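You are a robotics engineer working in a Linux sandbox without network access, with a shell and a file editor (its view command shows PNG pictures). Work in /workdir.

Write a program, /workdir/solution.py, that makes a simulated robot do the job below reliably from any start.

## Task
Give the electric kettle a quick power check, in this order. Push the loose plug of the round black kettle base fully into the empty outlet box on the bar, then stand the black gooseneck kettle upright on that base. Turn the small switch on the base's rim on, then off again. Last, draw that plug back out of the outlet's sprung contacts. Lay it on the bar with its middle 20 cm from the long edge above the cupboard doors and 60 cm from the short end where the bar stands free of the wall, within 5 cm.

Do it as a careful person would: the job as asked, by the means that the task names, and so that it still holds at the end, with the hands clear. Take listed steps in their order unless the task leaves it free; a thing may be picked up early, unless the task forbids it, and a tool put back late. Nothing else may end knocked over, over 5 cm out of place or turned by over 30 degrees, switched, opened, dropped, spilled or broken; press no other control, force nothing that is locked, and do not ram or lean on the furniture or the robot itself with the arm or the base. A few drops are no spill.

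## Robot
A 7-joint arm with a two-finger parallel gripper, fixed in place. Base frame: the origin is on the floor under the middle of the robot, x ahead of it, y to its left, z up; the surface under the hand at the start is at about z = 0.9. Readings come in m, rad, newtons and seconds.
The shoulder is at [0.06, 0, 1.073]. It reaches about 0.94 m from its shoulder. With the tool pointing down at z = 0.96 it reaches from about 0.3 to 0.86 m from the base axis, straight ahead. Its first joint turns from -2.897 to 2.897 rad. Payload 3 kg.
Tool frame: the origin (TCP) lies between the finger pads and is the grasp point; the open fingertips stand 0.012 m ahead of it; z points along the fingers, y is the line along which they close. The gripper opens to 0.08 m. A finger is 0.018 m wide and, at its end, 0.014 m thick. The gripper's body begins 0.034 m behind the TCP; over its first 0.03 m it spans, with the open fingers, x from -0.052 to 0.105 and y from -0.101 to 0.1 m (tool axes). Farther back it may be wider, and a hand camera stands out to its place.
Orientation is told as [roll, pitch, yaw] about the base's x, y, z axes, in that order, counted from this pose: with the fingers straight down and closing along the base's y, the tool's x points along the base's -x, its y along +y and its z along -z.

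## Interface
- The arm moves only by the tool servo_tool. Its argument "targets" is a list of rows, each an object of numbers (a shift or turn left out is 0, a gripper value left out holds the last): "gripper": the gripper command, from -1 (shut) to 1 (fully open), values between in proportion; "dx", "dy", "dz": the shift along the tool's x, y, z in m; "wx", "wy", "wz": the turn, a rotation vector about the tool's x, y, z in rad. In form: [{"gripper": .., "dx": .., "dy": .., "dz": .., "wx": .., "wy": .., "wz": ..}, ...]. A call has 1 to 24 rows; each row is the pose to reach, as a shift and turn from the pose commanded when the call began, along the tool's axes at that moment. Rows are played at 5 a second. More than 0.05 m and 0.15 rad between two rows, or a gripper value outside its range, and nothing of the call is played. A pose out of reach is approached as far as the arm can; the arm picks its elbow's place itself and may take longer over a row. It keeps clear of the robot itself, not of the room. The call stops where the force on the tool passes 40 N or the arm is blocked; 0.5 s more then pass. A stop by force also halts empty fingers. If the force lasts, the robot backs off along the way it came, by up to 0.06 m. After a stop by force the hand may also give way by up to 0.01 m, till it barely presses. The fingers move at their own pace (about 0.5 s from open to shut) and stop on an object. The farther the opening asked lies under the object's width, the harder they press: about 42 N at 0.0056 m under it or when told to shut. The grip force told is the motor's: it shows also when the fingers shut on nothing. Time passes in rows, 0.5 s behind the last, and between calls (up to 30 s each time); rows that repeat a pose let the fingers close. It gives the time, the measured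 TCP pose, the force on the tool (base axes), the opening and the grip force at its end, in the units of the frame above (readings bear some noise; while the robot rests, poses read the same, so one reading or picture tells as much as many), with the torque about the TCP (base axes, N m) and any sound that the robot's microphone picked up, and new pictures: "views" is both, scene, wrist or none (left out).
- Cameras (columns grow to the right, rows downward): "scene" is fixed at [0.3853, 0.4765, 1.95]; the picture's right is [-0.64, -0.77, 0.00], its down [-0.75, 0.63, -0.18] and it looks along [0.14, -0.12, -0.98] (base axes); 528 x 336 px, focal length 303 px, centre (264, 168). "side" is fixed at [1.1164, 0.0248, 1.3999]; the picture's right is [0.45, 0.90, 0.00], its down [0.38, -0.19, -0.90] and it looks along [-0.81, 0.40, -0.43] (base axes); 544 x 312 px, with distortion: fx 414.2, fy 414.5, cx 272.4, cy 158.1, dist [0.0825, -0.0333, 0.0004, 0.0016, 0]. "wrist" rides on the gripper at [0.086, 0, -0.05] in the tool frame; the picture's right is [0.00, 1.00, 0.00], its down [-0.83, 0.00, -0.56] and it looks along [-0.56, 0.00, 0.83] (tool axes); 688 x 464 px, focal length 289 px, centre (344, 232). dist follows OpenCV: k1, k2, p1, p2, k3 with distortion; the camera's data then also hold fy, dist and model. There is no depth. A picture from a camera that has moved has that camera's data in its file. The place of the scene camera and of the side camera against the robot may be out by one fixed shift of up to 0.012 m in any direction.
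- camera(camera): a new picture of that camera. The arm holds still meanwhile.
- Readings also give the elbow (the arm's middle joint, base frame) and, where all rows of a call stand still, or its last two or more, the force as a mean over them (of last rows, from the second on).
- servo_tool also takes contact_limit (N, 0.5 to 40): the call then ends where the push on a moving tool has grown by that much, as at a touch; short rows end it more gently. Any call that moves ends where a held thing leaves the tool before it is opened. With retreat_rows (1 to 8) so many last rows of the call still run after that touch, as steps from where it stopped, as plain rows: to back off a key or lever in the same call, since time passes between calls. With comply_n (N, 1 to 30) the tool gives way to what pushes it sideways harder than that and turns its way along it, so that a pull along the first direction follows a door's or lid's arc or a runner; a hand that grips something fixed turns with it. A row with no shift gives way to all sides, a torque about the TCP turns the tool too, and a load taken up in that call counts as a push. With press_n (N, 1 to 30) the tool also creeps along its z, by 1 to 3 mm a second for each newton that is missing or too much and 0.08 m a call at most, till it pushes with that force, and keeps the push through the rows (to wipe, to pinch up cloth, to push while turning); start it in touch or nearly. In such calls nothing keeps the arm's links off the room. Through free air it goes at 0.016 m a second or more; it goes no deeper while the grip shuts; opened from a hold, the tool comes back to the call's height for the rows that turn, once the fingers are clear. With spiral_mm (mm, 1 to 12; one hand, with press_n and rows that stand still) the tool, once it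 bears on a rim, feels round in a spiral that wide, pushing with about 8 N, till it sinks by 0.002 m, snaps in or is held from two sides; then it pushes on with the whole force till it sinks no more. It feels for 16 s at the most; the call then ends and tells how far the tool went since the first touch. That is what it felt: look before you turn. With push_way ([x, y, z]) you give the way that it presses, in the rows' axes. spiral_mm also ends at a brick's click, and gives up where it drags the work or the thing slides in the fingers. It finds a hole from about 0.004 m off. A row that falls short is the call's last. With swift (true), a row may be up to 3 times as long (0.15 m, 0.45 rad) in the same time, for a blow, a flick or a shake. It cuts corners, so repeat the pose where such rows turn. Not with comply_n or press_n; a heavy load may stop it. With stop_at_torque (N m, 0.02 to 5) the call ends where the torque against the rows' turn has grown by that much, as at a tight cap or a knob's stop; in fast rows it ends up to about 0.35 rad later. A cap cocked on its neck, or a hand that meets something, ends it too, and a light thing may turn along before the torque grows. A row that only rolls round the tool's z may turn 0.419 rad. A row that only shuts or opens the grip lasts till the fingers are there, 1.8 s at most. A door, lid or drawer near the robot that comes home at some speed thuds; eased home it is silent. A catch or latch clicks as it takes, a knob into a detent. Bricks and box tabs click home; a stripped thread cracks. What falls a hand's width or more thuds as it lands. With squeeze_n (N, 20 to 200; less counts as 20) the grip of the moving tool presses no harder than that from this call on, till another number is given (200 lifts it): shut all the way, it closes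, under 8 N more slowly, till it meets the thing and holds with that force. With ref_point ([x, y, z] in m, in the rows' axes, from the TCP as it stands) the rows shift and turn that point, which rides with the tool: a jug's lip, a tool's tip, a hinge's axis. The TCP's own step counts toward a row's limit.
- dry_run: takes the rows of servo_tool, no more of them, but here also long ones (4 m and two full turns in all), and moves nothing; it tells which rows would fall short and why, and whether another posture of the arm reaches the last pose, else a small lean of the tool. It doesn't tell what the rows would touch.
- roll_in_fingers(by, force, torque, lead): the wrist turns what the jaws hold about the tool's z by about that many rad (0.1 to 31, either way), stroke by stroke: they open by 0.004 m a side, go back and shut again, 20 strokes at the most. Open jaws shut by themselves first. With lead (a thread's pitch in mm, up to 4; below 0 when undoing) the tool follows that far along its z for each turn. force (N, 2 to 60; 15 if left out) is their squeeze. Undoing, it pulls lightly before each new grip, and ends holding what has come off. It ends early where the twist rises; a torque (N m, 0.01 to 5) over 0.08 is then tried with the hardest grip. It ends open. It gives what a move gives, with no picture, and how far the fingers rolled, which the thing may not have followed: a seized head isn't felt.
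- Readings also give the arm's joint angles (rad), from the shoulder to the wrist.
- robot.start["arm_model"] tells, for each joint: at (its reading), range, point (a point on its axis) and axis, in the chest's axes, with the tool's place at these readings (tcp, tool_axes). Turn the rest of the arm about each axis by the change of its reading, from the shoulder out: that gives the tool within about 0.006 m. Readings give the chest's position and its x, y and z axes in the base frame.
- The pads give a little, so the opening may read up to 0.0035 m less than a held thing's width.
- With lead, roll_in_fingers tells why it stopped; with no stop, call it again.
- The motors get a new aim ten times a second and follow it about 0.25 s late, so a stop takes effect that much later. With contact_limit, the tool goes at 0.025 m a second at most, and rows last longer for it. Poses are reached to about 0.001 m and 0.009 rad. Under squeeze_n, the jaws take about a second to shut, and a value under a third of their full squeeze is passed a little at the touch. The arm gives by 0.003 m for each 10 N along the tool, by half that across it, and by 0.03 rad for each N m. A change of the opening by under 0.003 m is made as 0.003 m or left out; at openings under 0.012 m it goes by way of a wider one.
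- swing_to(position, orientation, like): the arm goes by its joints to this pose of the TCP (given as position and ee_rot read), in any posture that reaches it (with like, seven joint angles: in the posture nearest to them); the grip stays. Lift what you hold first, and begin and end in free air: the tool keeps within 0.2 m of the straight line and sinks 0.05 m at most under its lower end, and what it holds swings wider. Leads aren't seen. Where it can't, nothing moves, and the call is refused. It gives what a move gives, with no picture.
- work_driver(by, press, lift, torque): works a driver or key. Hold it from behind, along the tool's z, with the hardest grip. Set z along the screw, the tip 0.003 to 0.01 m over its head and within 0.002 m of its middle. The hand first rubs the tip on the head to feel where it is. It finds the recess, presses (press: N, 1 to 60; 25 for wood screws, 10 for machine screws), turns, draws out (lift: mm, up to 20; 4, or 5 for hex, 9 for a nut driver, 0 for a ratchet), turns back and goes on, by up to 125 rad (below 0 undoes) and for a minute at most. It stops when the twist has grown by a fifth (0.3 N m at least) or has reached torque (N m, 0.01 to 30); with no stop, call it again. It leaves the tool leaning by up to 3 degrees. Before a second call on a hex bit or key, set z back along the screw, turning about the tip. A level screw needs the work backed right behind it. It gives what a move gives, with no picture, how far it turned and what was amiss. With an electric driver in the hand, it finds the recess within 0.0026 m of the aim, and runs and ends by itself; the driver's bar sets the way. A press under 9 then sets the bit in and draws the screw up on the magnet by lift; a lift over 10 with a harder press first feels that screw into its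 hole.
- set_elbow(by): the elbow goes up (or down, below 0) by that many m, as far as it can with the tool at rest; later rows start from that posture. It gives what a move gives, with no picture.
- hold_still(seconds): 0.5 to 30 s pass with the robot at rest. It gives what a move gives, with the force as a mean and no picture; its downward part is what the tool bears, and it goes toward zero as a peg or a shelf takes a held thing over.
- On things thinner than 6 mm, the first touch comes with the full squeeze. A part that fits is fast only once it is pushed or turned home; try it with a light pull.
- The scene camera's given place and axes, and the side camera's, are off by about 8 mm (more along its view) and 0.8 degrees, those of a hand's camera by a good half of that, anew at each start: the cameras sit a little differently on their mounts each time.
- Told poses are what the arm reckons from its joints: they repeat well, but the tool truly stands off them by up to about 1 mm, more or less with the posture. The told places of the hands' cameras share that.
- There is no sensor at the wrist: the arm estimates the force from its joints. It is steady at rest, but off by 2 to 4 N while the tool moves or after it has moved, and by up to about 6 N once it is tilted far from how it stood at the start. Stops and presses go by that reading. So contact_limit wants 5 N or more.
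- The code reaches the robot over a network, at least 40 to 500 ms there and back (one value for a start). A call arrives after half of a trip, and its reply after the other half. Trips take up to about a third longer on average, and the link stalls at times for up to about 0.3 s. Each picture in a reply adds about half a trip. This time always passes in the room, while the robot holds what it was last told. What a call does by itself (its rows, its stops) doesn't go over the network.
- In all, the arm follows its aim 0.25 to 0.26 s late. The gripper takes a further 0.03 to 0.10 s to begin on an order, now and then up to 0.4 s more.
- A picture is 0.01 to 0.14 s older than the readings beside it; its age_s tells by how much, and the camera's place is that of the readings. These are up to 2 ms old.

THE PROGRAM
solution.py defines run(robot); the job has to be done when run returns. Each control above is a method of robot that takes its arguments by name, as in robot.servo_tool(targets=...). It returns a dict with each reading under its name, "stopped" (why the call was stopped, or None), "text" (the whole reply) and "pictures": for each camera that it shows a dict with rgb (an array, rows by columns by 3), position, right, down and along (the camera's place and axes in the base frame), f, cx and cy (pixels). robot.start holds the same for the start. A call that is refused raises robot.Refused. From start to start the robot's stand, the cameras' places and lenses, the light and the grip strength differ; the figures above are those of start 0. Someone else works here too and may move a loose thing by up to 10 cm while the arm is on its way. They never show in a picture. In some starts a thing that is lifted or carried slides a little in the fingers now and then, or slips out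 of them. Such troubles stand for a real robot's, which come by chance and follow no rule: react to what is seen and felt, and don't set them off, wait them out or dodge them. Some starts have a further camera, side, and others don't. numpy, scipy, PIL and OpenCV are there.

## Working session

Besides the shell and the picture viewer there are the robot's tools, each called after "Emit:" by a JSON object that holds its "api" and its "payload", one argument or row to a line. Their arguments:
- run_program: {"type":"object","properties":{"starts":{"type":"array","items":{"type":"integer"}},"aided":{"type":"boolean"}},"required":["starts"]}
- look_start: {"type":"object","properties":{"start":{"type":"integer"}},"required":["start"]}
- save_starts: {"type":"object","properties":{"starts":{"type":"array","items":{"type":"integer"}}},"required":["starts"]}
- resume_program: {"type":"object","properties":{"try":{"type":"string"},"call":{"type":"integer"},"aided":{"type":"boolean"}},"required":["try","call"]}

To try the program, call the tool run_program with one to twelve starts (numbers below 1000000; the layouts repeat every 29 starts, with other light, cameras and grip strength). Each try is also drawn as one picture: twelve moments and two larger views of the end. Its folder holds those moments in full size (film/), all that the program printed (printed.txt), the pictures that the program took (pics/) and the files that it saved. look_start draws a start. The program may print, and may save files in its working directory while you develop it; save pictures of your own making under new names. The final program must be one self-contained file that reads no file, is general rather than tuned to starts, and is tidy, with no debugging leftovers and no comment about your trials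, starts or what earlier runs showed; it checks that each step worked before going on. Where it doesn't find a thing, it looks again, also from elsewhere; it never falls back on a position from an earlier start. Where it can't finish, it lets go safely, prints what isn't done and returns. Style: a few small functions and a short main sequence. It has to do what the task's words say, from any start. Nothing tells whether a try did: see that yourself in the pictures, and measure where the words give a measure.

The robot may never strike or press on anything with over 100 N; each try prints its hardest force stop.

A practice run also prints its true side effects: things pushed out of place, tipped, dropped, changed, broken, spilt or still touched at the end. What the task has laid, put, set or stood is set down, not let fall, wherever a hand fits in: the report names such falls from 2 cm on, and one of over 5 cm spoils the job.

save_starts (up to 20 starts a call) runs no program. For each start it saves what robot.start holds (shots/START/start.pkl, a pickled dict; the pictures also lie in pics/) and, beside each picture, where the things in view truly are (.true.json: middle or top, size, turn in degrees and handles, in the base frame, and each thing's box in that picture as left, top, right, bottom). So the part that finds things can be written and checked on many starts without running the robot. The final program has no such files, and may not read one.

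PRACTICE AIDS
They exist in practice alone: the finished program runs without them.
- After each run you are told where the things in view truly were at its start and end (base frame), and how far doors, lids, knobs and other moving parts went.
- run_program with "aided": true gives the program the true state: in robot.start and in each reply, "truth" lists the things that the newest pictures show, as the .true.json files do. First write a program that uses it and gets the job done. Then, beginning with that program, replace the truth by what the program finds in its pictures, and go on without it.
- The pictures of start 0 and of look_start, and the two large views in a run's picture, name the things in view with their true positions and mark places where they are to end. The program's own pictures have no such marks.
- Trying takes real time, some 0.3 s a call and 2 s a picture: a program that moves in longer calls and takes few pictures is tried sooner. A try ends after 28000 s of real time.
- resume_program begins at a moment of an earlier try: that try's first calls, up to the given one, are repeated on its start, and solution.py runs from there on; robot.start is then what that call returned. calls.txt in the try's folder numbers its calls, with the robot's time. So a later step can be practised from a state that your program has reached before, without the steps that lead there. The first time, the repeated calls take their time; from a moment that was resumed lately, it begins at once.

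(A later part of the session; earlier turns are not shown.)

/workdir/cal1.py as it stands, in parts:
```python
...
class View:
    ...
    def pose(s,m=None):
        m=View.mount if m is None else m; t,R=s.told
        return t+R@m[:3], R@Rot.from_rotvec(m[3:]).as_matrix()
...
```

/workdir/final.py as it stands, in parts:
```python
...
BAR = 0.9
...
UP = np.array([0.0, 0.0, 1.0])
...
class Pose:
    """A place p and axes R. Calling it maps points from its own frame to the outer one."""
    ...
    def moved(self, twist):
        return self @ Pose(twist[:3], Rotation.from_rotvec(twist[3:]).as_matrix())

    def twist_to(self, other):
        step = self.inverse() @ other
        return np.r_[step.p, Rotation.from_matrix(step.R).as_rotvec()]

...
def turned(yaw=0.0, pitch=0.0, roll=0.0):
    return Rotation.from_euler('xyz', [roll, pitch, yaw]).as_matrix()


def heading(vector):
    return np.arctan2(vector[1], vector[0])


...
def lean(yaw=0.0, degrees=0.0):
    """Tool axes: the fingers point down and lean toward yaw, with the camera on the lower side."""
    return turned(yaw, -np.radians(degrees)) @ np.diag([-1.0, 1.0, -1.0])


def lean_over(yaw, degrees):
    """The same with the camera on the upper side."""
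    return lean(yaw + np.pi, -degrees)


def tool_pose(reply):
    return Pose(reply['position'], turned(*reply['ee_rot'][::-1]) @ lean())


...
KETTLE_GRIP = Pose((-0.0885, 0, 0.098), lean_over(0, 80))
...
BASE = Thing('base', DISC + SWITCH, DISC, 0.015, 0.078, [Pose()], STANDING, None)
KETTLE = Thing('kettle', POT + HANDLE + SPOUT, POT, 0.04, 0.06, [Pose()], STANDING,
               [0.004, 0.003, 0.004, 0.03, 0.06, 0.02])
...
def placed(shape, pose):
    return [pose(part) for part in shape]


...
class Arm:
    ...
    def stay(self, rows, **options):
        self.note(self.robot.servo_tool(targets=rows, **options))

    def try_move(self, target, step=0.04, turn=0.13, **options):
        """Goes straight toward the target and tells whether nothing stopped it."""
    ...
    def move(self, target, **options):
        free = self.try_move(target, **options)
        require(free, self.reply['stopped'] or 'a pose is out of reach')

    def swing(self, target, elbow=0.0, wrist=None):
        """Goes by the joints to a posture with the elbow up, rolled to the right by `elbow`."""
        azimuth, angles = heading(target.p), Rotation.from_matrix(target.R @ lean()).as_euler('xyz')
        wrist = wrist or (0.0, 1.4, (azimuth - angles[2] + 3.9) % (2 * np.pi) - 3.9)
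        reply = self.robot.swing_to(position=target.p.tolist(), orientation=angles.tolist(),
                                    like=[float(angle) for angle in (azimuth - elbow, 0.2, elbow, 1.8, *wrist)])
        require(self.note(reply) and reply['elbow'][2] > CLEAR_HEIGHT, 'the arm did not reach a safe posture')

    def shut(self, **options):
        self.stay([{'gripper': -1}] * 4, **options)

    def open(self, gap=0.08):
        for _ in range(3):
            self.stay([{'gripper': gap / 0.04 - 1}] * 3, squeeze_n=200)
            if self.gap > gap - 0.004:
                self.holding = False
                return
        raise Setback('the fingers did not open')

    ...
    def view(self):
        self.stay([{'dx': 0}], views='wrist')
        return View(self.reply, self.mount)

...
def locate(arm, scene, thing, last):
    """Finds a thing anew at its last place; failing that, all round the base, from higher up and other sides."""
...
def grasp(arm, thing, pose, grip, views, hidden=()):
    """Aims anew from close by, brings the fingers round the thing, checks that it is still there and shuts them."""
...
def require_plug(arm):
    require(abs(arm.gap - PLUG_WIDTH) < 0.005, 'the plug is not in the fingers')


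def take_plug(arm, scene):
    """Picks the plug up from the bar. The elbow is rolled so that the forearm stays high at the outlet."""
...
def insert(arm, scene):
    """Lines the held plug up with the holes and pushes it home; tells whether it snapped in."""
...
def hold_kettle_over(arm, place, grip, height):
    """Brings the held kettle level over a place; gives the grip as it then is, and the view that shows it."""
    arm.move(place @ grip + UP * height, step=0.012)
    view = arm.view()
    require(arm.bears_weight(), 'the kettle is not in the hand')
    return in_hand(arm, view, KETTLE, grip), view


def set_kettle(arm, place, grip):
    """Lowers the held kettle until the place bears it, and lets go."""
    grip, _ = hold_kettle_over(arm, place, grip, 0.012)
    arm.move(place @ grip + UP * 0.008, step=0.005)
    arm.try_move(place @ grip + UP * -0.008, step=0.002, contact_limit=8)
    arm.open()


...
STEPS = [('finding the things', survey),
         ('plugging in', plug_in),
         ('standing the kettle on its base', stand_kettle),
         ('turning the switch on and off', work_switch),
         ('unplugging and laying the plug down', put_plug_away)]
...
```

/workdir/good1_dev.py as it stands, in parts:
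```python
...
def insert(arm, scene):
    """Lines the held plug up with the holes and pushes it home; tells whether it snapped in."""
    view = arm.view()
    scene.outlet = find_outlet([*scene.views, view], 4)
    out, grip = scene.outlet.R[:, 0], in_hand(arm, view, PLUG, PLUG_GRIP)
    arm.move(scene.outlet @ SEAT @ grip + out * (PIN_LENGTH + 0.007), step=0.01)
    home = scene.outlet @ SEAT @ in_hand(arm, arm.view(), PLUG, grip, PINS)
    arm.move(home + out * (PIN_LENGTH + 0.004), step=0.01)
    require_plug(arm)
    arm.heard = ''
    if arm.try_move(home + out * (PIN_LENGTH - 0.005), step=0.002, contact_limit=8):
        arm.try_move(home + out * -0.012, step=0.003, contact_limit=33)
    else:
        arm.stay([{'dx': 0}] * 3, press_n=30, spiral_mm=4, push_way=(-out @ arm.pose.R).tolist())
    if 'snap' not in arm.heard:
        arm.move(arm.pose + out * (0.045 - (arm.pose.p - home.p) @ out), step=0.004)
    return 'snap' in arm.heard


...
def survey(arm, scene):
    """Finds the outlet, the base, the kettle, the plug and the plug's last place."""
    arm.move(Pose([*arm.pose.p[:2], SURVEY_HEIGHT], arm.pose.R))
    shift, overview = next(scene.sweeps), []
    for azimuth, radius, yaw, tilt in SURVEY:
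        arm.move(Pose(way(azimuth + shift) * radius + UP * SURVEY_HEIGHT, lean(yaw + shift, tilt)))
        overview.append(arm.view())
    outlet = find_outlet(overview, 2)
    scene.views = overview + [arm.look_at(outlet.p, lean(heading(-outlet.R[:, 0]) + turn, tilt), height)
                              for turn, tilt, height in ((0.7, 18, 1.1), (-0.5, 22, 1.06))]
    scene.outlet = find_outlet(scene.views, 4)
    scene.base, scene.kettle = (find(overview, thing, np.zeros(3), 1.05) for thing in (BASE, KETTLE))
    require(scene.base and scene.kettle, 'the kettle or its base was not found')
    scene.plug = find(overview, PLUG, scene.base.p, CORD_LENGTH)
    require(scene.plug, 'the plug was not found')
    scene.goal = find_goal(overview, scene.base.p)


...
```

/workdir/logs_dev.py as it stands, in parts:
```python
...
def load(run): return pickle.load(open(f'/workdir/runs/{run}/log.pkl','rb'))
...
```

```bash
cd /workdir && sed -i 's/outlet = find_outlet(scene.views, 2)/outlet = find_outlet(scene.views, 3)/; s/scene.outlet = find_outlet(scene.views, 4)/scene.outlet = find_outlet(scene.views, 5)/; s/find_outlet(\[\*scene.views, view\], 4)/find_outlet([*scene.views, view], 5)/' final.py && grep -n "find_outlet(" final.py
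cat > inj_dev.py <<'EOF'


CASES = @CASES@
def _case(robot):
    p = np.array(robot.start['position'])
    return min(CASES, key=lambda c: norm(p - c[0]))[1]
_run2 = run
def run(robot):
    case = _case(robot); print('CASE', case)
    todo = {'armed': True}
    kind = case[0]
    if kind == 'kettle':
        def move_kettle(arm, scene):
            old = scene.kettle
            scene.kettle, views = locate(arm, scene, KETTLE, scene.kettle)
            arm.swing(scene.kettle @ Pose((-0.22, 0, 0.25), lean_over(0, 65)), wrist=(2.0, 0.9, 0.55))
            grasp(arm, KETTLE, scene.kettle, KETTLE_GRIP, views, placed(BASE.shape, scene.base))
            grip, _ = hold_kettle_over(arm, scene.kettle, KETTLE_GRIP, 0.02)
            set_kettle(arm, Pose(scene.kettle.p + [*case[1:3], 0], turned(np.radians(case[3])) @ scene.kettle.R), grip)
            scene.kettle = old
        STEPS.insert(1, ('test: move kettle', move_kettle))
    if kind == 'plug':
        def move_plug(arm, scene):
            old = scene.plug
            take_plug(arm, scene)
            arm.move(Pose(arm.pose.p + [*case[1:3], 0], turned(np.radians(case[3])) @ arm.pose.R), step=0.01)
            arm.try_move(arm.pose + UP * -0.04, step=0.003, contact_limit=7)
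            arm.open(0.06)
            scene.plug = old
        STEPS.insert(1, ('test: move plug', move_plug))
    if kind == 'slip':
        # case: which carry (1 in, 2 out), share of the way (0..2)
        count = [0]
        _carry = carry_plug
        def carry(arm, target):
            count[0] += 1
            if count[0] == case[1]:
                start, end = ((heading(pose.R[:, 1]) % (2 * np.pi) - np.pi / 2) for pose in (arm.pose, target))
                middle = (arm.pose.p + target.p) / 2
                mid = Pose([*middle[:2], BAR + 0.076], lean((start + end) / 2))
                arm.move(arm.pose.moved(arm.pose.twist_to(mid) * min(case[2], 1)), step=0.02)
                if case[2] > 1: arm.move(arm.pose.moved(arm.pose.twist_to(target) * (case[2] - 1)), step=0.02)
                arm.stay([{'gripper': 0.3}] * 5); arm.view(); arm.shut()
                if case[2] <= 1: arm.move(mid, step=0.02)
                arm.move(target, step=0.02)
                return require_plug(arm)
            return _carry(arm, target)
        globals()['carry_plug'] = carry
    if kind == 'kslip':
        count = [0]
        _hold = hold_kettle_over
        def hold(arm, place, grip, height):
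            count[0] += 1
            if count[0] == case[1]:
                goal = place @ grip + UP * height
                arm.move(arm.pose.moved(arm.pose.twist_to(goal) * case[2]), step=0.012)
                arm.stay([{'gripper': -0.1}] * 4); arm.view(); arm.shut()
            return _hold(arm, place, grip, height)
        globals()['hold_kettle_over'] = hold
    _run2(robot)
EOF
cat > mk_dev.py <<'EOF'
import sys, pickle, ast
cases=ast.literal_eval(sys.argv[1])
C=[([float(x) for x in pickle.load(open(f'shots/{k}/start.pkl','rb'))['position']],v) for k,v in cases.items()]
open('solution.py','w').write(open('final.py').read()+open('shim_dev.py').read()+open('inj_dev.py').read().replace('@CASES@',repr(C)))
for c in C: print(c)
EOF
python mk_dev.py "{19:('slip',1,0.3),20:('slip',1,1.0),21:('slip',1,1.9),22:('slip',2,0.3),23:('slip',2,1.5),24:('kettle',0.1,0,0),25:('kettle',0,-0.1,0),26:('kettle',-0.04,0.09,20)}"; cat show_dev.py
```

```text
235:def find_outlet(views, least):
554:    scene.outlet = find_outlet([*scene.views, view], 5)
653:    outlet = find_outlet(scene.views, 3)
656:    scene.outlet = find_outlet(scene.views, 5)
([0.185, 0.5199, 1.2735], ('slip', 1, 0.3))
([0.2743, 0.4559, 1.2805], ('slip', 1, 1.0))
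([0.3717, 0.3839, 1.257], ('slip', 1, 1.9))
([0.4054, 0.293, 1.2187], ('slip', 2, 0.3))
([0.3767, 0.0902, 1.2749], ('slip', 2, 1.5))
([0.3774, 0.1548, 1.2835], ('kettle', 0.1, 0, 0))
([0.1153, 0.4566, 1.3209], ('kettle', 0, -0.1, 0))
([0.3246, 0.2652, 1.2912], ('kettle', -0.04, 0.09, 20))
import sys,re
run=sys.argv[1]; a=int(sys.argv[2]) if len(sys.argv)>2 else 0; b=int(sys.argv[3]) if len(sys.argv)>3 else 999
n=0
for l in open(f'/workdir/runs/{run}/log.txt'):
    if l[0]!=' ': n=int(l.split()[0])
    if not a<=n<=b: continue
    l=re.sub(r":\d+","",l.rstrip())
    l=re.sub(r"'hardest[^']*',? ?|'stops so far[^']*',? ?","",l)
    l=l.replace("kettle base plug","P").replace("gooseneck kettle","K").replace("kettle's base","B").replace("kettle switch","S").replace(", None","").replace("the force on the tool changed by as much as was asked","TOUCH")
    l=re.sub(r"; the commanded[^']*","",l).replace("[] ","").replace(", ",",").replace("'","").replace('"','')
    if '-t' not in sys.argv: l=re.sub(r"\{.*","",l)
    print(l)
```

Emit:
{"api": "run_program", "payload": {
  "starts": [19,20,21,22,23,24,25,26],
  "aided": true
}}

```text
start 19: the program ran to its end; ended at 326 s after 142 calls; force stops 0; side effects: none; picture: runs/023_start19/film.png
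truly, at the start (base frame, m): kettle base plug middle [0.6, 0.28, 0.921], turned 180.0 degrees; socket middle [0.726, 0.34, 0.962], turned -90.0 degrees; gooseneck kettle middle [0.42, 0.707, 0.975], turned 90.0 degrees; kettle's base top [0.435, 0.425, 0.918], turned 90.0 degrees; kettle switch middle [0.327, 0.425, 0.925], turned to -0.0 degrees (shut 0.0, open 14.0); kettle lid middle [0.42, 0.7, 1.059], turned 90.0 degrees; kettle base middle [0.417, 0.425, 0.912], turned 90.0 degrees
truly, at the end (base frame, m): kettle base plug middle [0.497, 0.255, 0.92], turned 158.0 degrees; socket middle [0.726, 0.34, 0.962], turned -90.0 degrees; gooseneck kettle middle [0.438, 0.431, 0.993], turned 80.0 degrees; kettle's base top [0.436, 0.425, 0.918], turned 89.0 degrees; kettle switch middle [0.328, 0.426, 0.925], turned to -0.0 degrees (shut 0.0, open 14.0); kettle lid middle [0.437, 0.424, 1.077], turned 80.0 degrees; kettle base cord middle [0.551, 0.345, 0.916]; kettle base middle [0.419, 0.425, 0.912], turned 89.0 degrees; hopper lid middle [0.485, -0.16, 1.256], turned 90.0 degrees; dosing cup middle [0.35, -0.03, 0.925], turned 90.0 degrees; grinder switch middle [0.388, -0.16, 1.102], turned to 0.0 degrees (shut 0.0, open 60.0); burr grinder plug middle [0.712, 0.02, 0.962], turned -90.0 degrees; burr grinder middle [0.463, -0.16, 1.074], turned 90.0 degrees; burr grinder cord middle [0.633, -0.038, 0.906]; steel grounds cup middle [0.42, -0.16, 0.957], turned 90.0 degrees
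truly, parts that move: kettle switch turns from 0 (shut) to 14 (open) degrees: -0 at the start, -0 to 14 on the way, -0 at the end; grinder switch turns from 0 (shut) to 60 (open) degrees: 0 at the start, 0 to 0 on the way, 0 at the end; dial turns from 0 (shut) to 355 (open) degrees: 0 at the start, 0 to 0 on the way, 0 at the end; cup cupboard door turns from 0 (shut) to 108 (open) degrees: 0 at the start, 0 to 0 on the way, 0 at the end
CASE ('slip', 1, 0.3)
Setback: the plug is not in the fingers
The power check is done.

start 20: the program ran to its end; ended at 346 s after 180 calls; force stops 2, the hardest at 72 N; side effects: none; picture: runs/023_start20/film.png
truly, at the start (base frame, m): kettle base plug middle [0.6, 0.33, 0.921], turned 180.0 degrees; socket middle [0.726, 0.39, 0.962], turned -90.0 degrees; gooseneck kettle middle [0.42, 0.757, 0.975], turned 90.0 degrees; kettle's base top [0.435, 0.475, 0.918], turned 90.0 degrees; kettle switch middle [0.327, 0.475, 0.925], turned to -0.0 degrees (shut 0.0, open 14.0); kettle lid middle [0.42, 0.75, 1.059], turned 90.0 degrees; kettle base middle [0.417, 0.475, 0.912], turned 90.0 degrees
truly, at the end (base frame, m): kettle base plug middle [0.492, 0.303, 0.92], turned 158.0 degrees; socket middle [0.726, 0.39, 0.962], turned -90.0 degrees; gooseneck kettle middle [0.438, 0.48, 0.993], turned 81.0 degrees; kettle's base top [0.436, 0.474, 0.918], turned 89.0 degrees; kettle switch middle [0.328, 0.476, 0.925], turned to -0.0 degrees (shut 0.0, open 14.0); kettle lid middle [0.437, 0.473, 1.077], turned 81.0 degrees; kettle base cord middle [0.548, 0.393, 0.916]; kettle base middle [0.419, 0.475, 0.912], turned 89.0 degrees; hopper lid middle [0.485, -0.11, 1.256], turned 90.0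 degrees; grinder switch middle [0.388, -0.11, 1.102], turned to 0.0 degrees (shut 0.0, open 60.0); burr grinder middle [0.463, -0.11, 1.074], turned 90.0 degrees; burr grinder plug middle [0.712, 0.07, 0.962], turned -90.0 degrees; burr grinder cord middle [0.633, 0.012, 0.906]; steel grounds cup middle [0.42, -0.11, 0.957], turned 90.0 degrees
truly, parts that move: kettle switch turns from 0 (shut) to 14 (open) degrees: -0 at the start, -0 to 14 on the way, -0 at the end; grinder switch turns from 0 (shut) to 60 (open) degrees: 0 at the start, 0 to 0 on the way, 0 at the end; dial turns from 0 (shut) to 355 (open) degrees: 0 at the start, 0 to 0 on the way, 0 at the end; cup cupboard door turns from 0 (shut) to 108 (open) degrees: 0 at the start, 0 to 0 on the way, 0 at the end
CASE ('slip', 1, 1.0)
Setback: the plug is not in the fingers
Setback: stopped in row 3: the force on the tool passed its limit at 60 N (the readings are from after the stop); the commanded pose is now the measured one
Setback: stopped in row 4: the force on the tool passed its limit at 72 N (the readings are from after the stop); the commanded pose is now the measured one
The power check is done.

start 21: the program ran to its end; ended at 189 s after 80 calls; force stops 0; side effects: none; picture: runs/023_start21/film.png
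truly, at the start (base frame, m): kettle base plug middle [0.6, 0.28, 0.921], turned 180.0 degrees; socket middle [0.726, 0.34, 0.962], turned -90.0 degrees; gooseneck kettle middle [0.42, 0.707, 0.975], turned 90.0 degrees; kettle's base top [0.435, 0.425, 0.918], turned 90.0 degrees; kettle switch middle [0.327, 0.425, 0.925], turned to -0.0 degrees (shut 0.0, open 14.0); kettle base middle [0.417, 0.425, 0.912], turned 90.0 degrees; kettle lid middle [0.42, 0.7, 1.059], turned 90.0 degrees; kettle base cord middle [0.585, 0.384, 0.928]
truly, at the end (base frame, m): kettle base plug middle [0.665, 0.302, 0.92], turned -134.0 degrees; socket middle [0.726, 0.34, 0.962], turned -90.0 degrees; gooseneck kettle middle [0.42, 0.707, 0.975], turned 90.0 degrees; kettle's base top [0.435, 0.425, 0.918], turned 90.0 degrees; kettle switch middle [0.327, 0.425, 0.925], turned to -0.0 degrees (shut 0.0, open 14.0); kettle base cord middle [0.595, 0.388, 0.916]; burr grinder plug middle [0.712, 0.02, 0.962], turned -90.0 degrees; kettle base middle [0.417, 0.425, 0.912], turned 90.0 degrees; hopper lid middle [0.485, -0.16, 1.256], turned 90.0 degrees; burr grinder cord middle [0.633, -0.038, 0.906]; burr grinder middle [0.463, -0.16, 1.074], turned 90.0 degrees; dosing cup middle [0.35, -0.03, 0.925], turned 90.0 degrees; grinder switch middle [0.388, -0.16, 1.102], turned to 0.0 degrees (shut 0.0, open 60.0); mug middle [0.67, 0.57, 0.947], turned -70.0 degrees
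truly, parts that move: kettle switch turns from 0 (shut) to 14 (open) degrees: -0 at the start, -0 to -0 on the way, -0 at the end; grinder switch turns from 0 (shut) to 60 (open) degrees: 0 at the start, 0 to 0 on the way, 0 at the end; dial turns from 0 (shut) to 355 (open) degrees: 0 at the start, 0 to 0 on the way, 0 at the end
CASE ('slip', 1, 1.9)
Setback: the plug is not in the fingers
Setback: stopped in row 9: the force on the tool changed by as much as was asked; the commanded pose now lies on the row's line, as far along as the tool got
Setback: stopped in row 11: the force on the tool changed by as much as was asked; the commanded pose now lies on the row's line, as far along as the tool got
Setback: stopped in row 10: the force on the tool changed by as much as was asked; the commanded pose now lies on the row's line, as far along as the tool got
Not done: plugging in; standing the kettle on its base; turning the switch on and off; unplugging and laying the plug down

start 22: the program ran to its end; ended at 228 s after 111 calls; force stops 1, the hardest at 40 N; side effects: none; picture: runs/023_start22/film.png
truly, at the start (base frame, m): kettle base plug middle [0.6, 0.28, 0.921], turned 180.0 degrees; socket middle [0.726, 0.34, 0.962], turned -90.0 degrees; gooseneck kettle middle [0.42, 0.707, 0.975], turned 90.0 degrees; kettle's base top [0.435, 0.425, 0.918], turned 90.0 degrees; kettle switch middle [0.327, 0.425, 0.925], turned to -0.0 degrees (shut 0.0, open 14.0); kettle base middle [0.417, 0.425, 0.912], turned 90.0 degrees; kettle base cord middle [0.585, 0.384, 0.928]; kettle lid middle [0.42, 0.7, 1.059], turned 90.0 degrees; dosing cup middle [0.35, -0.03, 0.925], turned 90.0 degrees
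truly, at the end (base frame, m): kettle base plug middle [0.712, 0.34, 0.962], turned -90.0 degrees; socket middle [0.726, 0.34, 0.962], turned -90.0 degrees; gooseneck kettle middle [0.417, 0.687, 0.975], turned 83.0 degrees; kettle's base top [0.436, 0.425, 0.918], turned 90.0 degrees; kettle switch middle [0.328, 0.425, 0.925], turned to -0.0 degrees (shut 0.0, open 14.0); kettle lid middle [0.417, 0.68, 1.059], turned 83.0 degrees; kettle base middle [0.418, 0.425, 0.912], turned 90.0 degrees; kettle base cord middle [0.62, 0.377, 0.911]; mug middle [0.67, 0.57, 0.947], turned -70.0 degrees
truly, parts that move: kettle switch turns from 0 (shut) to 14 (open) degrees: -0 at the start, -0 to -0 on the way, -0 at the end; grinder switch turns from 0 (shut) to 60 (open) degrees: 0 at the start, 0 to 0 on the way, 0 at the end; dial turns from 0 (shut) to 355 (open) degrees: 0 at the start, 0 to 0 on the way, 0 at the end
CASE ('slip', 2, 0.3)
Setback: the kettle is not in the hand
Setback: the kettle is not in the hand
Setback: it found no way there; nothing moved
Setback: it found no way there; nothing moved
Not done: standing the kettle on its base; turning the switch on and off; unplugging and laying the plug down

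start 23: the program ran to its end; ended at 299 s after 147 calls; force stops 0; side effects: none; picture: runs/023_start23/film.png
truly, at the start (base frame, m): kettle base plug middle [0.6, 0.28, 0.921], turned 180.0 degrees; socket middle [0.726, 0.34, 0.962], turned -90.0 degrees; gooseneck kettle middle [0.42, 0.707, 0.975], turned 90.0 degrees; kettle's base top [0.435, 0.425, 0.918], turned 90.0 degrees; kettle switch middle [0.327, 0.425, 0.925], turned to -0.0 degrees (shut 0.0, open 14.0); hopper lid middle [0.485, -0.16, 1.256], turned 90.0 degrees; grinder switch middle [0.388, -0.16, 1.102], turned to 0.0 degrees (shut 0.0, open 60.0); burr grinder middle [0.463, -0.16, 1.074], turned 90.0 degrees; dosing cup middle [0.35, -0.03, 0.925], turned 90.0 degrees; steel grounds cup middle [0.42, -0.16, 0.957], turned 90.0 degrees
truly, at the end (base frame, m): kettle base plug middle [0.485, 0.267, 0.921], turned 153.0 degrees; socket middle [0.726, 0.34, 0.962], turned -90.0 degrees; gooseneck kettle middle [0.438, 0.432, 0.993], turned 79.0 degrees; kettle's base top [0.437, 0.424, 0.918], turned 89.0 degrees; kettle switch middle [0.329, 0.425, 0.925], turned to -0.0 degrees (shut 0.0, open 14.0); kettle lid middle [0.437, 0.425, 1.077], turned 79.0 degrees; kettle base cord middle [0.548, 0.348, 0.923]; kettle base middle [0.419, 0.425, 0.912], turned 89.0 degrees; hopper lid middle [0.485, -0.16, 1.256], turned 90.0 degrees; dosing cup middle [0.35, -0.03, 0.925], turned 90.0 degrees; grinder switch middle [0.388, -0.16, 1.102], turned to 0.0 degrees (shut 0.0, open 60.0); burr grinder plug middle [0.712, 0.02, 0.962], turned -90.0 degrees; burr grinder middle [0.463, -0.16, 1.074], turned 90.0 degrees; burr grinder cord middle [0.633, -0.038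, 0.906]; steel grounds cup middle [0.42, -0.16, 0.957], turned 90.0 degrees
truly, parts that move: kettle switch turns from 0 (shut) to 14 (open) degrees: -0 at the start, -0 to 14 on the way, -0 at the end; grinder switch turns from 0 (shut) to 60 (open) degrees: 0 at the start, 0 to 0 on the way, 0 at the end; dial turns from 0 (shut) to 355 (open) degrees: 0 at the start, 0 to 0 on the way, 0 at the end; cup cupboard door turns from 0 (shut) to 108 (open) degrees: 0 at the start, 0 to 0 on the way, 0 at the end
CASE ('slip', 2, 1.5)
Setback: the plug is not in the fingers
The power check is done.

start 24: the program ran to its end; ended at 346 s after 146 calls; force stops 0; side effects: none; picture: runs/023_start24/film.png
truly, at the start (base frame, m): kettle base plug middle [0.6, 0.281, 0.921], turned 180.0 degrees; socket middle [0.726, 0.34, 0.962], turned -90.0 degrees; gooseneck kettle middle [0.42, 0.707, 0.975], turned 90.0 degrees; kettle's base top [0.435, 0.425, 0.918], turned 90.0 degrees; kettle switch middle [0.327, 0.425, 0.925], turned to -0.0 degrees (shut 0.0, open 14.0); hopper lid middle [0.485, -0.16, 1.256], turned 90.0 degrees; grinder switch middle [0.388, -0.16, 1.102], turned to 0.0 degrees (shut 0.0, open 60.0); dosing cup middle [0.35, -0.03, 0.925], turned 90.0 degrees; burr grinder middle [0.463, -0.16, 1.074], turned 90.0 degrees
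truly, at the end (base frame, m): kettle base plug middle [0.492, 0.253, 0.92], turned 158.0 degrees; socket middle [0.726, 0.34, 0.962], turned -90.0 degrees; gooseneck kettle middle [0.437, 0.431, 0.993], turned 81.0 degrees; kettle's base top [0.436, 0.425, 0.918], turned 90.0 degrees; kettle switch middle [0.328, 0.425, 0.925], turned to -0.0 degrees (shut 0.0, open 14.0); kettle lid middle [0.436, 0.425, 1.077], turned 81.0 degrees; kettle base cord middle [0.548, 0.343, 0.916]; kettle base middle [0.418, 0.425, 0.912], turned 90.0 degrees; hopper lid middle [0.485, -0.16, 1.256], turned 90.0 degrees; dosing cup middle [0.35, -0.03, 0.925], turned 90.0 degrees; grinder switch middle [0.388, -0.16, 1.102], turned to 0.0 degrees (shut 0.0, open 60.0); burr grinder middle [0.463, -0.16, 1.074], turned 90.0 degrees; burr grinder plug middle [0.712, 0.02, 0.962], turned -90.0 degrees; burr grinder cord middle [0.633, -0.038, 0.906]; steel grounds cup middle [0.42, -0.16, 0.957], turned 90.0 degrees
truly, parts that move: kettle switch turns from 0 (shut) to 14 (open) degrees: -0 at the start, -0 to 14 on the way, -0 at the end; grinder switch turns from 0 (shut) to 60 (open) degrees: 0 at the start, 0 to 0 on the way, 0 at the end; dial turns from 0 (shut) to 355 (open) degrees: 0 at the start, 0 to 0 on the way, 0 at the end; cup cupboard door turns from 0 (shut) to 108 (open) degrees: 0 at the start, 0 to 0 on the way, 0 at the end
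CASE ('kettle', 0.1, 0, 0)
The power check is done.

start 25: the program ran to its end; ended at 301 s after 145 calls; force stops 0; side effects: none; picture: runs/023_start25/film.png
truly, at the start (base frame, m): kettle base plug middle [0.6, 0.281, 0.921], turned 180.0 degrees; socket middle [0.726, 0.34, 0.962], turned -90.0 degrees; gooseneck kettle middle [0.42, 0.707, 0.975], turned 90.0 degrees; kettle's base top [0.435, 0.425, 0.918], turned 90.0 degrees; kettle switch middle [0.327, 0.425, 0.925], turned to -0.0 degrees (shut 0.0, open 14.0)
truly, at the end (base frame, m): kettle base plug middle [0.49, 0.253, 0.92], turned 158.0 degrees; socket middle [0.726, 0.34, 0.962], turned -90.0 degrees; gooseneck kettle middle [0.438, 0.43, 0.993], turned 79.0 degrees; kettle's base top [0.436, 0.425, 0.918], turned 89.0 degrees; kettle switch middle [0.328, 0.426, 0.925], turned to -0.0 degrees (shut 0.0, open 14.0); kettle lid middle [0.437, 0.423, 1.077], turned 79.0 degrees; kettle base cord middle [0.547, 0.343, 0.916]; kettle base middle [0.419, 0.425, 0.912], turned 89.0 degrees; hopper lid middle [0.485, -0.16, 1.256], turned 90.0 degrees; dosing cup middle [0.35, -0.03, 0.925], turned 90.0 degrees; burr grinder middle [0.463, -0.16, 1.074], turned 90.0 degrees; burr grinder plug middle [0.712, 0.02, 0.962], turned -90.0 degrees; burr grinder cord middle [0.633, -0.038, 0.906]; steel grounds cup middle [0.42, -0.16, 0.957], turned 90.0 degrees
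truly, parts that move: kettle switch turns from 0 (shut) to 14 (open) degrees: -0 at the start, -0 to 14 on the way, -0 at the end; grinder switch turns from 0 (shut) to 60 (open) degrees: 0 at the start, 0 to 0 on the way, 0 at the end; dial turns from 0 (shut) to 355 (open) degrees: 0 at the start, 0 to 0 on the way, 0 at the end; cup cupboard door turns from 0 (shut) to 108 (open) degrees: 0 at the start, 0 to 0 on the way, 0 at the end
CASE ('kettle', 0, -0.1, 0)
The power check is done.

start 26: the program ran to its end; ended at 323 s after 158 calls; force stops 0; side effects: none; picture: runs/023_start26/film.png
truly, at the start (base frame, m): kettle base plug middle [0.6, 0.28, 0.921], turned 180.0 degrees; socket middle [0.726, 0.34, 0.962], turned -90.0 degrees; gooseneck kettle middle [0.42, 0.707, 0.975], turned 90.0 degrees; kettle's base top [0.435, 0.425, 0.918], turned 90.0 degrees; kettle switch middle [0.327, 0.425, 0.925], turned to -0.0 degrees (shut 0.0, open 14.0); kettle base middle [0.417, 0.425, 0.912], turned 90.0 degrees
truly, at the end (base frame, m): kettle base plug middle [0.491, 0.255, 0.92], turned 157.0 degrees; socket middle [0.726, 0.34, 0.962], turned -90.0 degrees; gooseneck kettle middle [0.438, 0.431, 0.993], turned 76.0 degrees; kettle's base top [0.437, 0.424, 0.918], turned 89.0 degrees; kettle switch middle [0.329, 0.426, 0.925], turned to -0.0 degrees (shut 0.0, open 14.0); kettle lid middle [0.436, 0.424, 1.077], turned 76.0 degrees; kettle base cord middle [0.549, 0.343, 0.916]; kettle base middle [0.419, 0.425, 0.912], turned 89.0 degrees; hopper lid middle [0.485, -0.16, 1.256], turned 90.0 degrees; dosing cup middle [0.35, -0.03, 0.925], turned 90.0 degrees; grinder switch middle [0.388, -0.16, 1.102],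 turned to 0.0 degrees (shut 0.0, open 60.0); burr grinder middle [0.463, -0.16, 1.074], turned 90.0 degrees; burr grinder plug middle [0.712, 0.02, 0.962], turned -90.0 degrees; burr grinder cord middle [0.633, -0.038, 0.906]; steel grounds cup middle [0.42, -0.16, 0.957], turned 90.0 degrees
truly, parts that move: kettle switch turns from 0 (shut) to 14 (open) degrees: -0 at the start, -0 to 14 on the way, -0 at the end; grinder switch turns from 0 (shut) to 60 (open) degrees: 0 at the start, 0 to 0 on the way, 0 at the end; dial turns from 0 (shut) to 355 (open) degrees: 0 at the start, 0 to 0 on the way, 0 at the end; cup cupboard door turns from 0 (shut) to 108 (open) degrees: 0 at the start, 0 to 0 on the way, 0 at the end
CASE ('kettle', -0.04, 0.09, 20)
Setback: it found no way there; nothing moved
The power check is done.
```

```bash
cd /workdir && cp good1_dev.py solution.py && python show_dev.py 023_start22 48 111 -t | cut -c1-330
```

```text
48 115.6 stand_kettle/locate/look_at [0.4024,0.3483,1.1607] [-0.005,0.131,1.173] F [1.3,0.8,1.7] 0.08 q [0.64,-0.15,0.17,1.99,-0.03,1.42,-0.37] {P: ([0.712,0.34,0.962],-90.0,89),K: ([0.42,0.707,0.975],90.0,0),B: ([0.436,0.425,0.918],90.0),S: ([0.328,0.425,0.925],-0.0)}
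49 118.9 stand_kettle/locate/look_at [0.2397,0.5699,1.1609] [0.009,-0.237,0.63] F [-0.2,-2.2,3.3] 0.08 q [0.8,-0.0,0.5,1.9,-0.16,1.06,0.74]
50 119.7 stand_kettle/locate/look_at [0.2399,0.5696,1.1609] [0.009,-0.237,0.63] F [-0.2,-2.1,3.3] 0.08 q [0.8,-0.0,0.5,1.9,-0.16,1.06,0.73] {P: ([0.712,0.34,0.962],-90.0,89),K: ([0.42,0.707,0.975],90.0,0),B: ([0.436,0.425,0.918],90.0),S: ([0.328,0.425,0.925],-0.0)}
51 122.1 stand_kettle/locate/look_at [0.3887,0.4789,1.1606] [-0.003,-0.241,1.428] F [-1.2,0.7,3.2] 0.08 q [0.66,-0.07,0.27,1.98,0.15,1.02,-0.56]
52 122.9 stand_kettle/locate/look_at [0.3884,0.4791,1.1607] [-0.005,-0.241,1.426] F [-1.2,0.8,3.2] 0.08 q [0.66,-0.07,0.27,1.98,0.15,1.02,-0.56] {P: ([0.712,0.34,0.962],-90.0,89),K: ([0.42,0.707,0.975],90.0,0),B: ([0.436,0.425,0.918],90.0),S: ([0.328,0.425,0.925],-0.0)}
53 127.1 stand_kettle/swing [0.4207,0.479,1.1495] [0.003,1.138,-1.569] F [-0.8,0.5,5.6] 0.08 q [0.74,-0.13,0.09,2.25,1.57,0.67,1.21]
54 129.2 stand_kettle/grasp/move [0.4205,0.5319,1.0119] [0.015,1.391,-1.553] F [0.0,-0.1,6.7] 0.08 q [0.82,0.23,0.01,2.21,2.15,0.92,0.57]
55 130.0 stand_kettle/grasp/view [0.4204,0.5318,1.012] [0.016,1.389,-1.554] F [0.0,-0.1,6.7] 0.08 q [0.82,0.23,0.01,2.21,2.15,0.92,0.58] {P: ([0.712,0.34,0.962],-90.0,89),K: ([0.42,0.707,0.975],90.0,0),B: ([0.436,0.425,0.918],90.0),S: ([0.328,0.425,0.925],-0.0)}
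56 134.4 stand_kettle/grasp/move [0.4194,0.6108,0.9974] [-0.03,1.4,-1.59] F [1.7,-2.5,6.7] 0.08 q [0.87,0.41,0.06,1.98,2.22,0.84,0.57]
57 135.2 stand_kettle/grasp/view [0.4195,0.6107,0.9976] [-0.028,1.4,-1.59] F [1.7,-2.5,6.7] 0.08 q [0.87,0.41,0.06,1.98,2.22,0.84,0.57] {P: ([0.712,0.34,0.962],-90.0,89),K: ([0.42,0.707,0.975],90.0,0),B: ([0.436,0.425,0.918],90.0),S: ([0.328,0.425,0.925],-0.0)}
58 141.5 stand_kettle/grasp/shut [0.4198,0.6104,0.9977] [-0.021,1.398,-1.583] F [3.0,-3.1,6.6] 0.0 q [0.87,0.41,0.06,1.98,2.22,0.83,0.57]
59 144.1 stand_kettle/hold_kettle_over/move [0.4193,0.6116,1.0379] [-0.004,1.394,-1.574] F [0.4,-0.5,-5.7] 0.0 q [0.87,0.34,0.08,1.98,2.18,0.78,0.64]
60 144.9 stand_kettle/hold_kettle_over/view [0.4195,0.6118,1.0381] [-0.003,1.395,-1.572] F [0.4,-0.5,-5.7] 0.0 q [0.87,0.34,0.08,1.98,2.18,0.78,0.64] {P: ([0.712,0.34,0.962],-90.0,89),K: ([0.421,0.708,1.012],89.0,2),B: ([0.436,0.425,0.918],90.0),S: ([0.328,0.425,0.925],-0.0)}
61 147.4 let_go/open/stay [0.4204,0.6119,1.038] [0.002,1.4,-1.565] F [0.5,0.4,8.3] 0.08 q [0.87,0.34,0.08,1.98,2.18,0.78,0.64]
62 148.6 let_go/withdraw/move [0.4192,0.5526,1.0484] [0.003,1.402,-1.564] F [1.0,1.1,7.0] 0.08 q [0.81,0.2,0.06,2.16,2.14,0.86,0.64]
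63 150.2 let_go/withdraw/move [0.4203,0.5526,1.2001] [0.011,1.105,-1.564] F [-0.1,1.2,3.9] 0.08 q [0.84,-0.01,0.1,2.02,1.39,0.56,1.47]
64 151.4 let_go/withdraw/open [0.4201,0.5527,1.1997] [0.009,1.105,-1.566] F [-0.1,1.2,3.9] 0.08 q [0.84,-0.01,0.1,2.02,1.39,0.56,1.47]
65 154.1 let_go/withdraw/swing [0.3628,0.4773,1.2004] [0.0,-0.002,0.925] F [0.0,-0.1,2.9] 0.08 q [0.84,0.01,0.17,1.73,-0.0,1.4,0.08]
66 155.9 stand_kettle/locate/look_at [0.3571,0.3948,1.1593] [0.002,0.131,0.37] F [-1.1,0.0,2.4] 0.08 q [0.77,-0.14,0.12,1.98,0.08,1.42,0.5]
67 156.8 stand_kettle/locate/look_at [0.3572,0.395,1.1592] [0.0,0.131,0.372] F [-1.1,-0.1,2.4] 0.08 q [0.77,-0.14,0.12,1.98,0.08,1.42,0.5] {P: ([0.712,0.34,0.962],-90.0,89),K: ([0.42,0.7,0.975],88.0,0),B: ([0.436,0.425,0.918],90.0),S: ([0.328,0.425,0.925],-0.0)}
68 159.1 stand_kettle/locate/look_at [0.4033,0.3469,1.1605] [-0.002,0.121,1.169] F [0.1,-0.6,2.6] 0.08 q [0.76,-0.16,0.05,2.0,-0.04,1.41,-0.36]
69 159.9 stand_kettle/locate/look_at [0.4032,0.347,1.1606] [-0.004,0.121,1.167] F [0.2,-0.6,2.6] 0.08 q [0.76,-0.16,0.05,2.0,-0.04,1.41,-0.36] {P: ([0.712,0.34,0.962],-90.0,89),K: ([0.42,0.7,0.975],88.0,0),B: ([0.436,0.425,0.918],90.0),S: ([0.328,0.425,0.925],-0.0)}
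70 163.0 stand_kettle/locate/look_at [0.2401,0.5692,1.1598] [0.0,-0.234,0.631] F [1.3,-0.5,3.4] 0.08 q [0.92,-0.0,0.39,1.89,-0.17,1.07,0.74]
71 163.8 stand_kettle/locate/look_at [0.2403,0.5689,1.1599] [0.0,-0.234,0.631] F [1.3,-0.6,3.5] 0.08 q [0.92,-0.0,0.39,1.89,-0.16,1.07,0.74] {P: ([0.712,0.34,0.962],-90.0,89),K: ([0.42,0.7,0.975],88.0,0),B: ([0.436,0.425,0.918],90.0),S: ([0.328,0.425,0.925],-0.0)}
72 166.2 stand_kettle/locate/look_at [0.388,0.4797,1.16] [0.002,-0.236,1.426] F [-0.2,-1.2,2.3] 0.08 q [0.77,-0.06,0.17,1.97,0.14,1.03,-0.55]
73 167.0 stand_kettle/locate/look_at [0.3877,0.4798,1.1602] [0.002,-0.236,1.424] F [-0.1,-1.2,2.3] 0.08 q [0.77,-0.06,0.17,1.97,0.14,1.03,-0.55] {P: ([0.712,0.34,0.962],-90.0,89),K: ([0.42,0.7,0.975],88.0,0),B: ([0.436,0.425,0.918],90.0),S: ([0.328,0.425,0.925],-0.0)}
74 171.1 stand_kettle/swing [0.4134,0.4721,1.15] [0.0,1.135,-1.6] F [1.3,0.6,6.3] 0.08 q [0.8,-0.16,0.04,2.29,1.59,0.62,1.22]
75 173.2 stand_kettle/grasp/move [0.4154,0.5246,1.0116] [0.002,1.395,-1.6] F [0.4,1.2,7.4] 0.08 q [0.79,0.2,0.05,2.25,2.2,0.9,0.54]
76 174.0 stand_kettle/grasp/view [0.4145,0.5252,1.0117] [0.002,1.393,-1.602] F [0.8,0.8,6.9] 0.08 q [0.79,0.2,0.05,2.25,2.2,0.9,0.54] {P: ([0.712,0.34,0.962],-90.0,89),K: ([0.42,0.7,0.975],88.0,0),B: ([0.436,0.425,0.918],90.0),S: ([0.328,0.425,0.925],-0.0)}
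77 178.2 stand_kettle/grasp/move [0.4165,0.6036,0.9975] [0.0,1.393,-1.602] F [2.3,-0.4,5.9] 0.08 q [0.91,0.38,0.04,2.02,2.28,0.82,0.54]
78 179.0 stand_kettle/grasp/view [0.4166,0.6035,0.9976] [0.002,1.393,-1.602] F [2.3,-0.4,6.0] 0.08 q [0.9,0.38,0.04,2.02,2.28,0.82,0.54] {P: ([0.712,0.34,0.962],-90.0,89),K: ([0.42,0.7,0.975],88.0,0),B: ([0.436,0.425,0.918],90.0),S: ([0.328,0.425,0.925],-0.0)}
79 180.3 stand_kettle/grasp/shut [0.417,0.6038,0.9974] [0.016,1.4,-1.585] F [0.5,-0.2,6.0] 0.0 [stopped in row 2: the force on the tool passed its limit at 40 N (the readings are from after the stop); the c] q [0.9,0.38,0.04,2.02,2.28,0.83,0.53]
80 181.9 stand_kettle/hold_kettle_over/move [0.417,0.6033,1.0364] [0.012,1.398,-1.59] F [-0.4,0.4,-0.8] 0.0 q [0.9,0.31,0.04,2.02,2.24,0.78,0.6]
81 182.8 stand_kettle/hold_kettle_over/view [0.4169,0.6034,1.0366] [0.014,1.398,-1.588] F [-0.5,0.4,-0.9] 0.0 q [0.9,0.31,0.04,2.02,2.24,0.78,0.6] {P: ([0.712,0.34,0.962],-90.0,89),K: ([0.421,0.69,0.98],87.0,5),B: ([0.436,0.425,0.918],90.0),S: ([0.328,0.425,0.925],-0.0)}
82 184.9 let_go/open/stay [0.4165,0.6033,1.0385] [0.023,1.401,-1.579] F [-0.6,-3.1,6.6] 0.08 q [0.9,0.31,0.05,2.02,2.24,0.78,0.6]
83 186.1 let_go/withdraw/move [0.4154,0.5441,1.0483] [0.007,1.396,-1.597] F [0.9,1.5,6.5] 0.08 q [0.84,0.17,0.03,2.19,2.18,0.84,0.62]
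84 187.7 let_go/withdraw/move [0.4147,0.5442,1.2003] [0.004,1.1,-1.602] F [0.3,-0.4,4.7] 0.08 q [0.87,-0.05,0.08,2.06,1.4,0.52,1.48]
85 189.0 let_go/withdraw/open [0.4149,0.5442,1.1999] [0.003,1.101,-1.602] F [0.4,-0.5,4.8] 0.08 q [0.87,-0.04,0.08,2.06,1.4,0.52,1.48]
86 191.7 let_go/withdraw/swing [0.364,0.4765,1.1997] [-0.002,-0.003,0.923] F [0.7,0.1,2.2] 0.08 q [0.86,0.0,0.14,1.73,-0.0,1.4,0.08]
87 193.5 stand_kettle/locate/look_at [0.3575,0.394,1.1606] [0.005,0.129,0.368] F [1.6,-0.5,1.3] 0.08 q [0.79,-0.14,0.1,1.98,0.08,1.42,0.5]
88 194.3 stand_kettle/locate/look_at [0.3575,0.3945,1.1603] [0.004,0.131,0.37] F [1.5,-0.5,1.5] 0.08 q [0.79,-0.14,0.1,1.98,0.08,1.42,0.5] {P: ([0.712,0.34,0.962],-90.0,89),K: ([0.417,0.687,0.975],83.0,0),B: ([0.436,0.425,0.918],90.0),S: ([0.328,0.425,0.925],-0.0)}
89 196.6 stand_kettle/locate/look_at [0.4028,0.347,1.1598] [-0.007,0.128,1.169] F [0.1,-0.2,2.7] 0.08 q [0.78,-0.16,0.04,2.0,-0.05,1.42,-0.35]
90 197.4 stand_kettle/locate/look_at [0.4026,0.3469,1.1601] [-0.005,0.126,1.168] F [0.5,0.2,2.6] 0.08 q [0.78,-0.16,0.03,2.0,-0.04,1.42,-0.35] {P: ([0.712,0.34,0.962],-90.0,89),K: ([0.417,0.687,0.975],83.0,0),B: ([0.436,0.425,0.918],90.0),S: ([0.328,0.425,0.925],-0.0)}
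91 200.6 stand_kettle/locate/look_at [0.2439,0.5666,1.1599] [0.0,-0.223,0.628] F [3.0,-1.3,3.9] 0.08 q [0.93,-0.0,0.36,1.89,-0.16,1.08,0.73]
92 201.5 stand_kettle/locate/look_at [0.2441,0.5664,1.16] [0.0,-0.223,0.628] F [3.0,-1.2,3.9] 0.08 q [0.93,-0.0,0.36,1.89,-0.15,1.08,0.73] {P: ([0.712,0.34,0.962],-90.0,89),K: ([0.417,0.687,0.975],83.0,0),B: ([0.436,0.425,0.918],90.0),S: ([0.328,0.425,0.925],-0.0)}
93 203.8 stand_kettle/locate/look_at [0.388,0.4772,1.1604] [-0.002,-0.229,1.426] F [-1.2,0.9,2.5] 0.08 q [0.78,-0.07,0.15,1.97,0.13,1.03,-0.55]
94 204.6 stand_kettle/locate/look_at [0.3877,0.4773,1.1604] [-0.004,-0.228,1.424] F [-1.1,0.9,2.7] 0.08 q [0.78,-0.07,0.15,1.97,0.13,1.03,-0.54] {P: ([0.712,0.34,0.962],-90.0,89),K: ([0.417,0.687,0.975],83.0,0),B: ([0.436,0.425,0.918],90.0),S: ([0.328,0.425,0.925],-0.0)}
95 207.0 let_go/withdraw/move [0.3884,0.4776,1.1998] [0.002,-0.162,1.424] F [1.4,-0.3,2.3] 0.08 q [0.78,-0.04,0.16,1.82,0.09,1.22,-0.51]
96 208.2 let_go/withdraw/open [0.3882,0.4776,1.1997] [0.002,-0.162,1.424] F [1.5,-0.3,2.3] 0.08 q [0.78,-0.04,0.16,1.82,0.09,1.22,-0.51]
97 209.8 let_go/withdraw/swing [0.3784,0.4654,1.1998] [-0.002,-0.005,0.887] F [0.0,0.0,0.6] 0.08 q [0.78,0.0,0.19,1.74,-0.0,1.4,0.08]
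98 211.7 stand_kettle/locate/look_at [0.3574,0.3943,1.1609] [0.002,0.134,0.374] F [0.3,-2.4,2.5] 0.08 q [0.73,-0.14,0.16,1.97,0.09,1.42,0.49]
99 212.5 stand_kettle/locate/look_at [0.3576,0.3942,1.1606] [0.002,0.134,0.374] F [0.4,-2.5,2.5] 0.08 q [0.73,-0.14,0.16,1.98,0.09,1.42,0.49] {P: ([0.712,0.34,0.962],-90.0,89),K: ([0.417,0.687,0.975],83.0,0),B: ([0.436,0.425,0.918],90.0),S: ([0.328,0.425,0.925],-0.0)}
100 214.8 stand_kettle/locate/look_at [0.4032,0.3472,1.1603] [-0.002,0.12,1.171] F [1.0,0.5,1.5] 0.08 q [0.72,-0.16,0.09,2.0,-0.03,1.41,-0.36]
101 215.8 stand_kettle/locate/look_at [0.4031,0.3473,1.1602] [-0.002,0.12,1.169] F [1.0,0.5,1.5] 0.08 q [0.72,-0.16,0.09,2.0,-0.03,1.41,-0.36] {P: ([0.712,0.34,0.962],-90.0,89),K: ([0.417,0.687,0.975],83.0,0),B: ([0.436,0.425,0.918],90.0),S: ([0.328,0.425,0.925],-0.0)}
102 218.9 stand_kettle/locate/look_at [0.249,0.5605,1.159] [-0.005,-0.204,0.621] F [0.3,-2.3,2.7] 0.08 q [0.87,-0.0,0.41,1.89,-0.14,1.1,0.72]
103 219.9 stand_kettle/locate/look_at [0.2492,0.5603,1.159] [-0.005,-0.204,0.621] F [0.2,-2.3,2.8] 0.08 q [0.87,-0.0,0.41,1.89,-0.14,1.1,0.71] {P: ([0.712,0.34,0.962],-90.0,89),K: ([0.417,0.687,0.975],83.0,0),B: ([0.436,0.425,0.918],90.0),S: ([0.328,0.425,0.925],-0.0)}
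104 222.2 stand_kettle/locate/look_at [0.3854,0.4759,1.159] [0.003,-0.204,1.422] F [-1.7,-0.2,3.1] 0.08 q [0.74,-0.06,0.2,1.96,0.13,1.06,-0.53]
105 223.0 stand_kettle/locate/look_at [0.3851,0.476,1.1592] [0.003,-0.204,1.421] F [-1.7,-0.1,3.1] 0.08 q [0.74,-0.06,0.2,1.96,0.12,1.06,-0.53] {P: ([0.712,0.34,0.962],-90.0,89),K: ([0.417,0.687,0.975],83.0,0),B: ([0.436,0.425,0.918],90.0),S: ([0.328,0.425,0.925],-0.0)}
106 225.4 let_go/withdraw/move [0.3846,0.4756,1.2007] [0.002,-0.147,1.422] F [-0.2,-2.1,2.3] 0.08 q [0.74,-0.04,0.21,1.82,0.08,1.24,-0.5]
107 226.7 let_go/withdraw/open [0.3847,0.4757,1.2005] [0.002,-0.147,1.422] F [-0.1,-2.0,2.2] 0.08 q [0.74,-0.04,0.21,1.82,0.08,1.24,-0.5]
108 228.2 let_go/withdraw/swing [0.3772,0.4667,1.1998] [-0.003,0.0,0.89] F [2.5,1.8,2.4] 0.08 q [0.74,0.0,0.24,1.73,-0.0,1.4,0.09]
```

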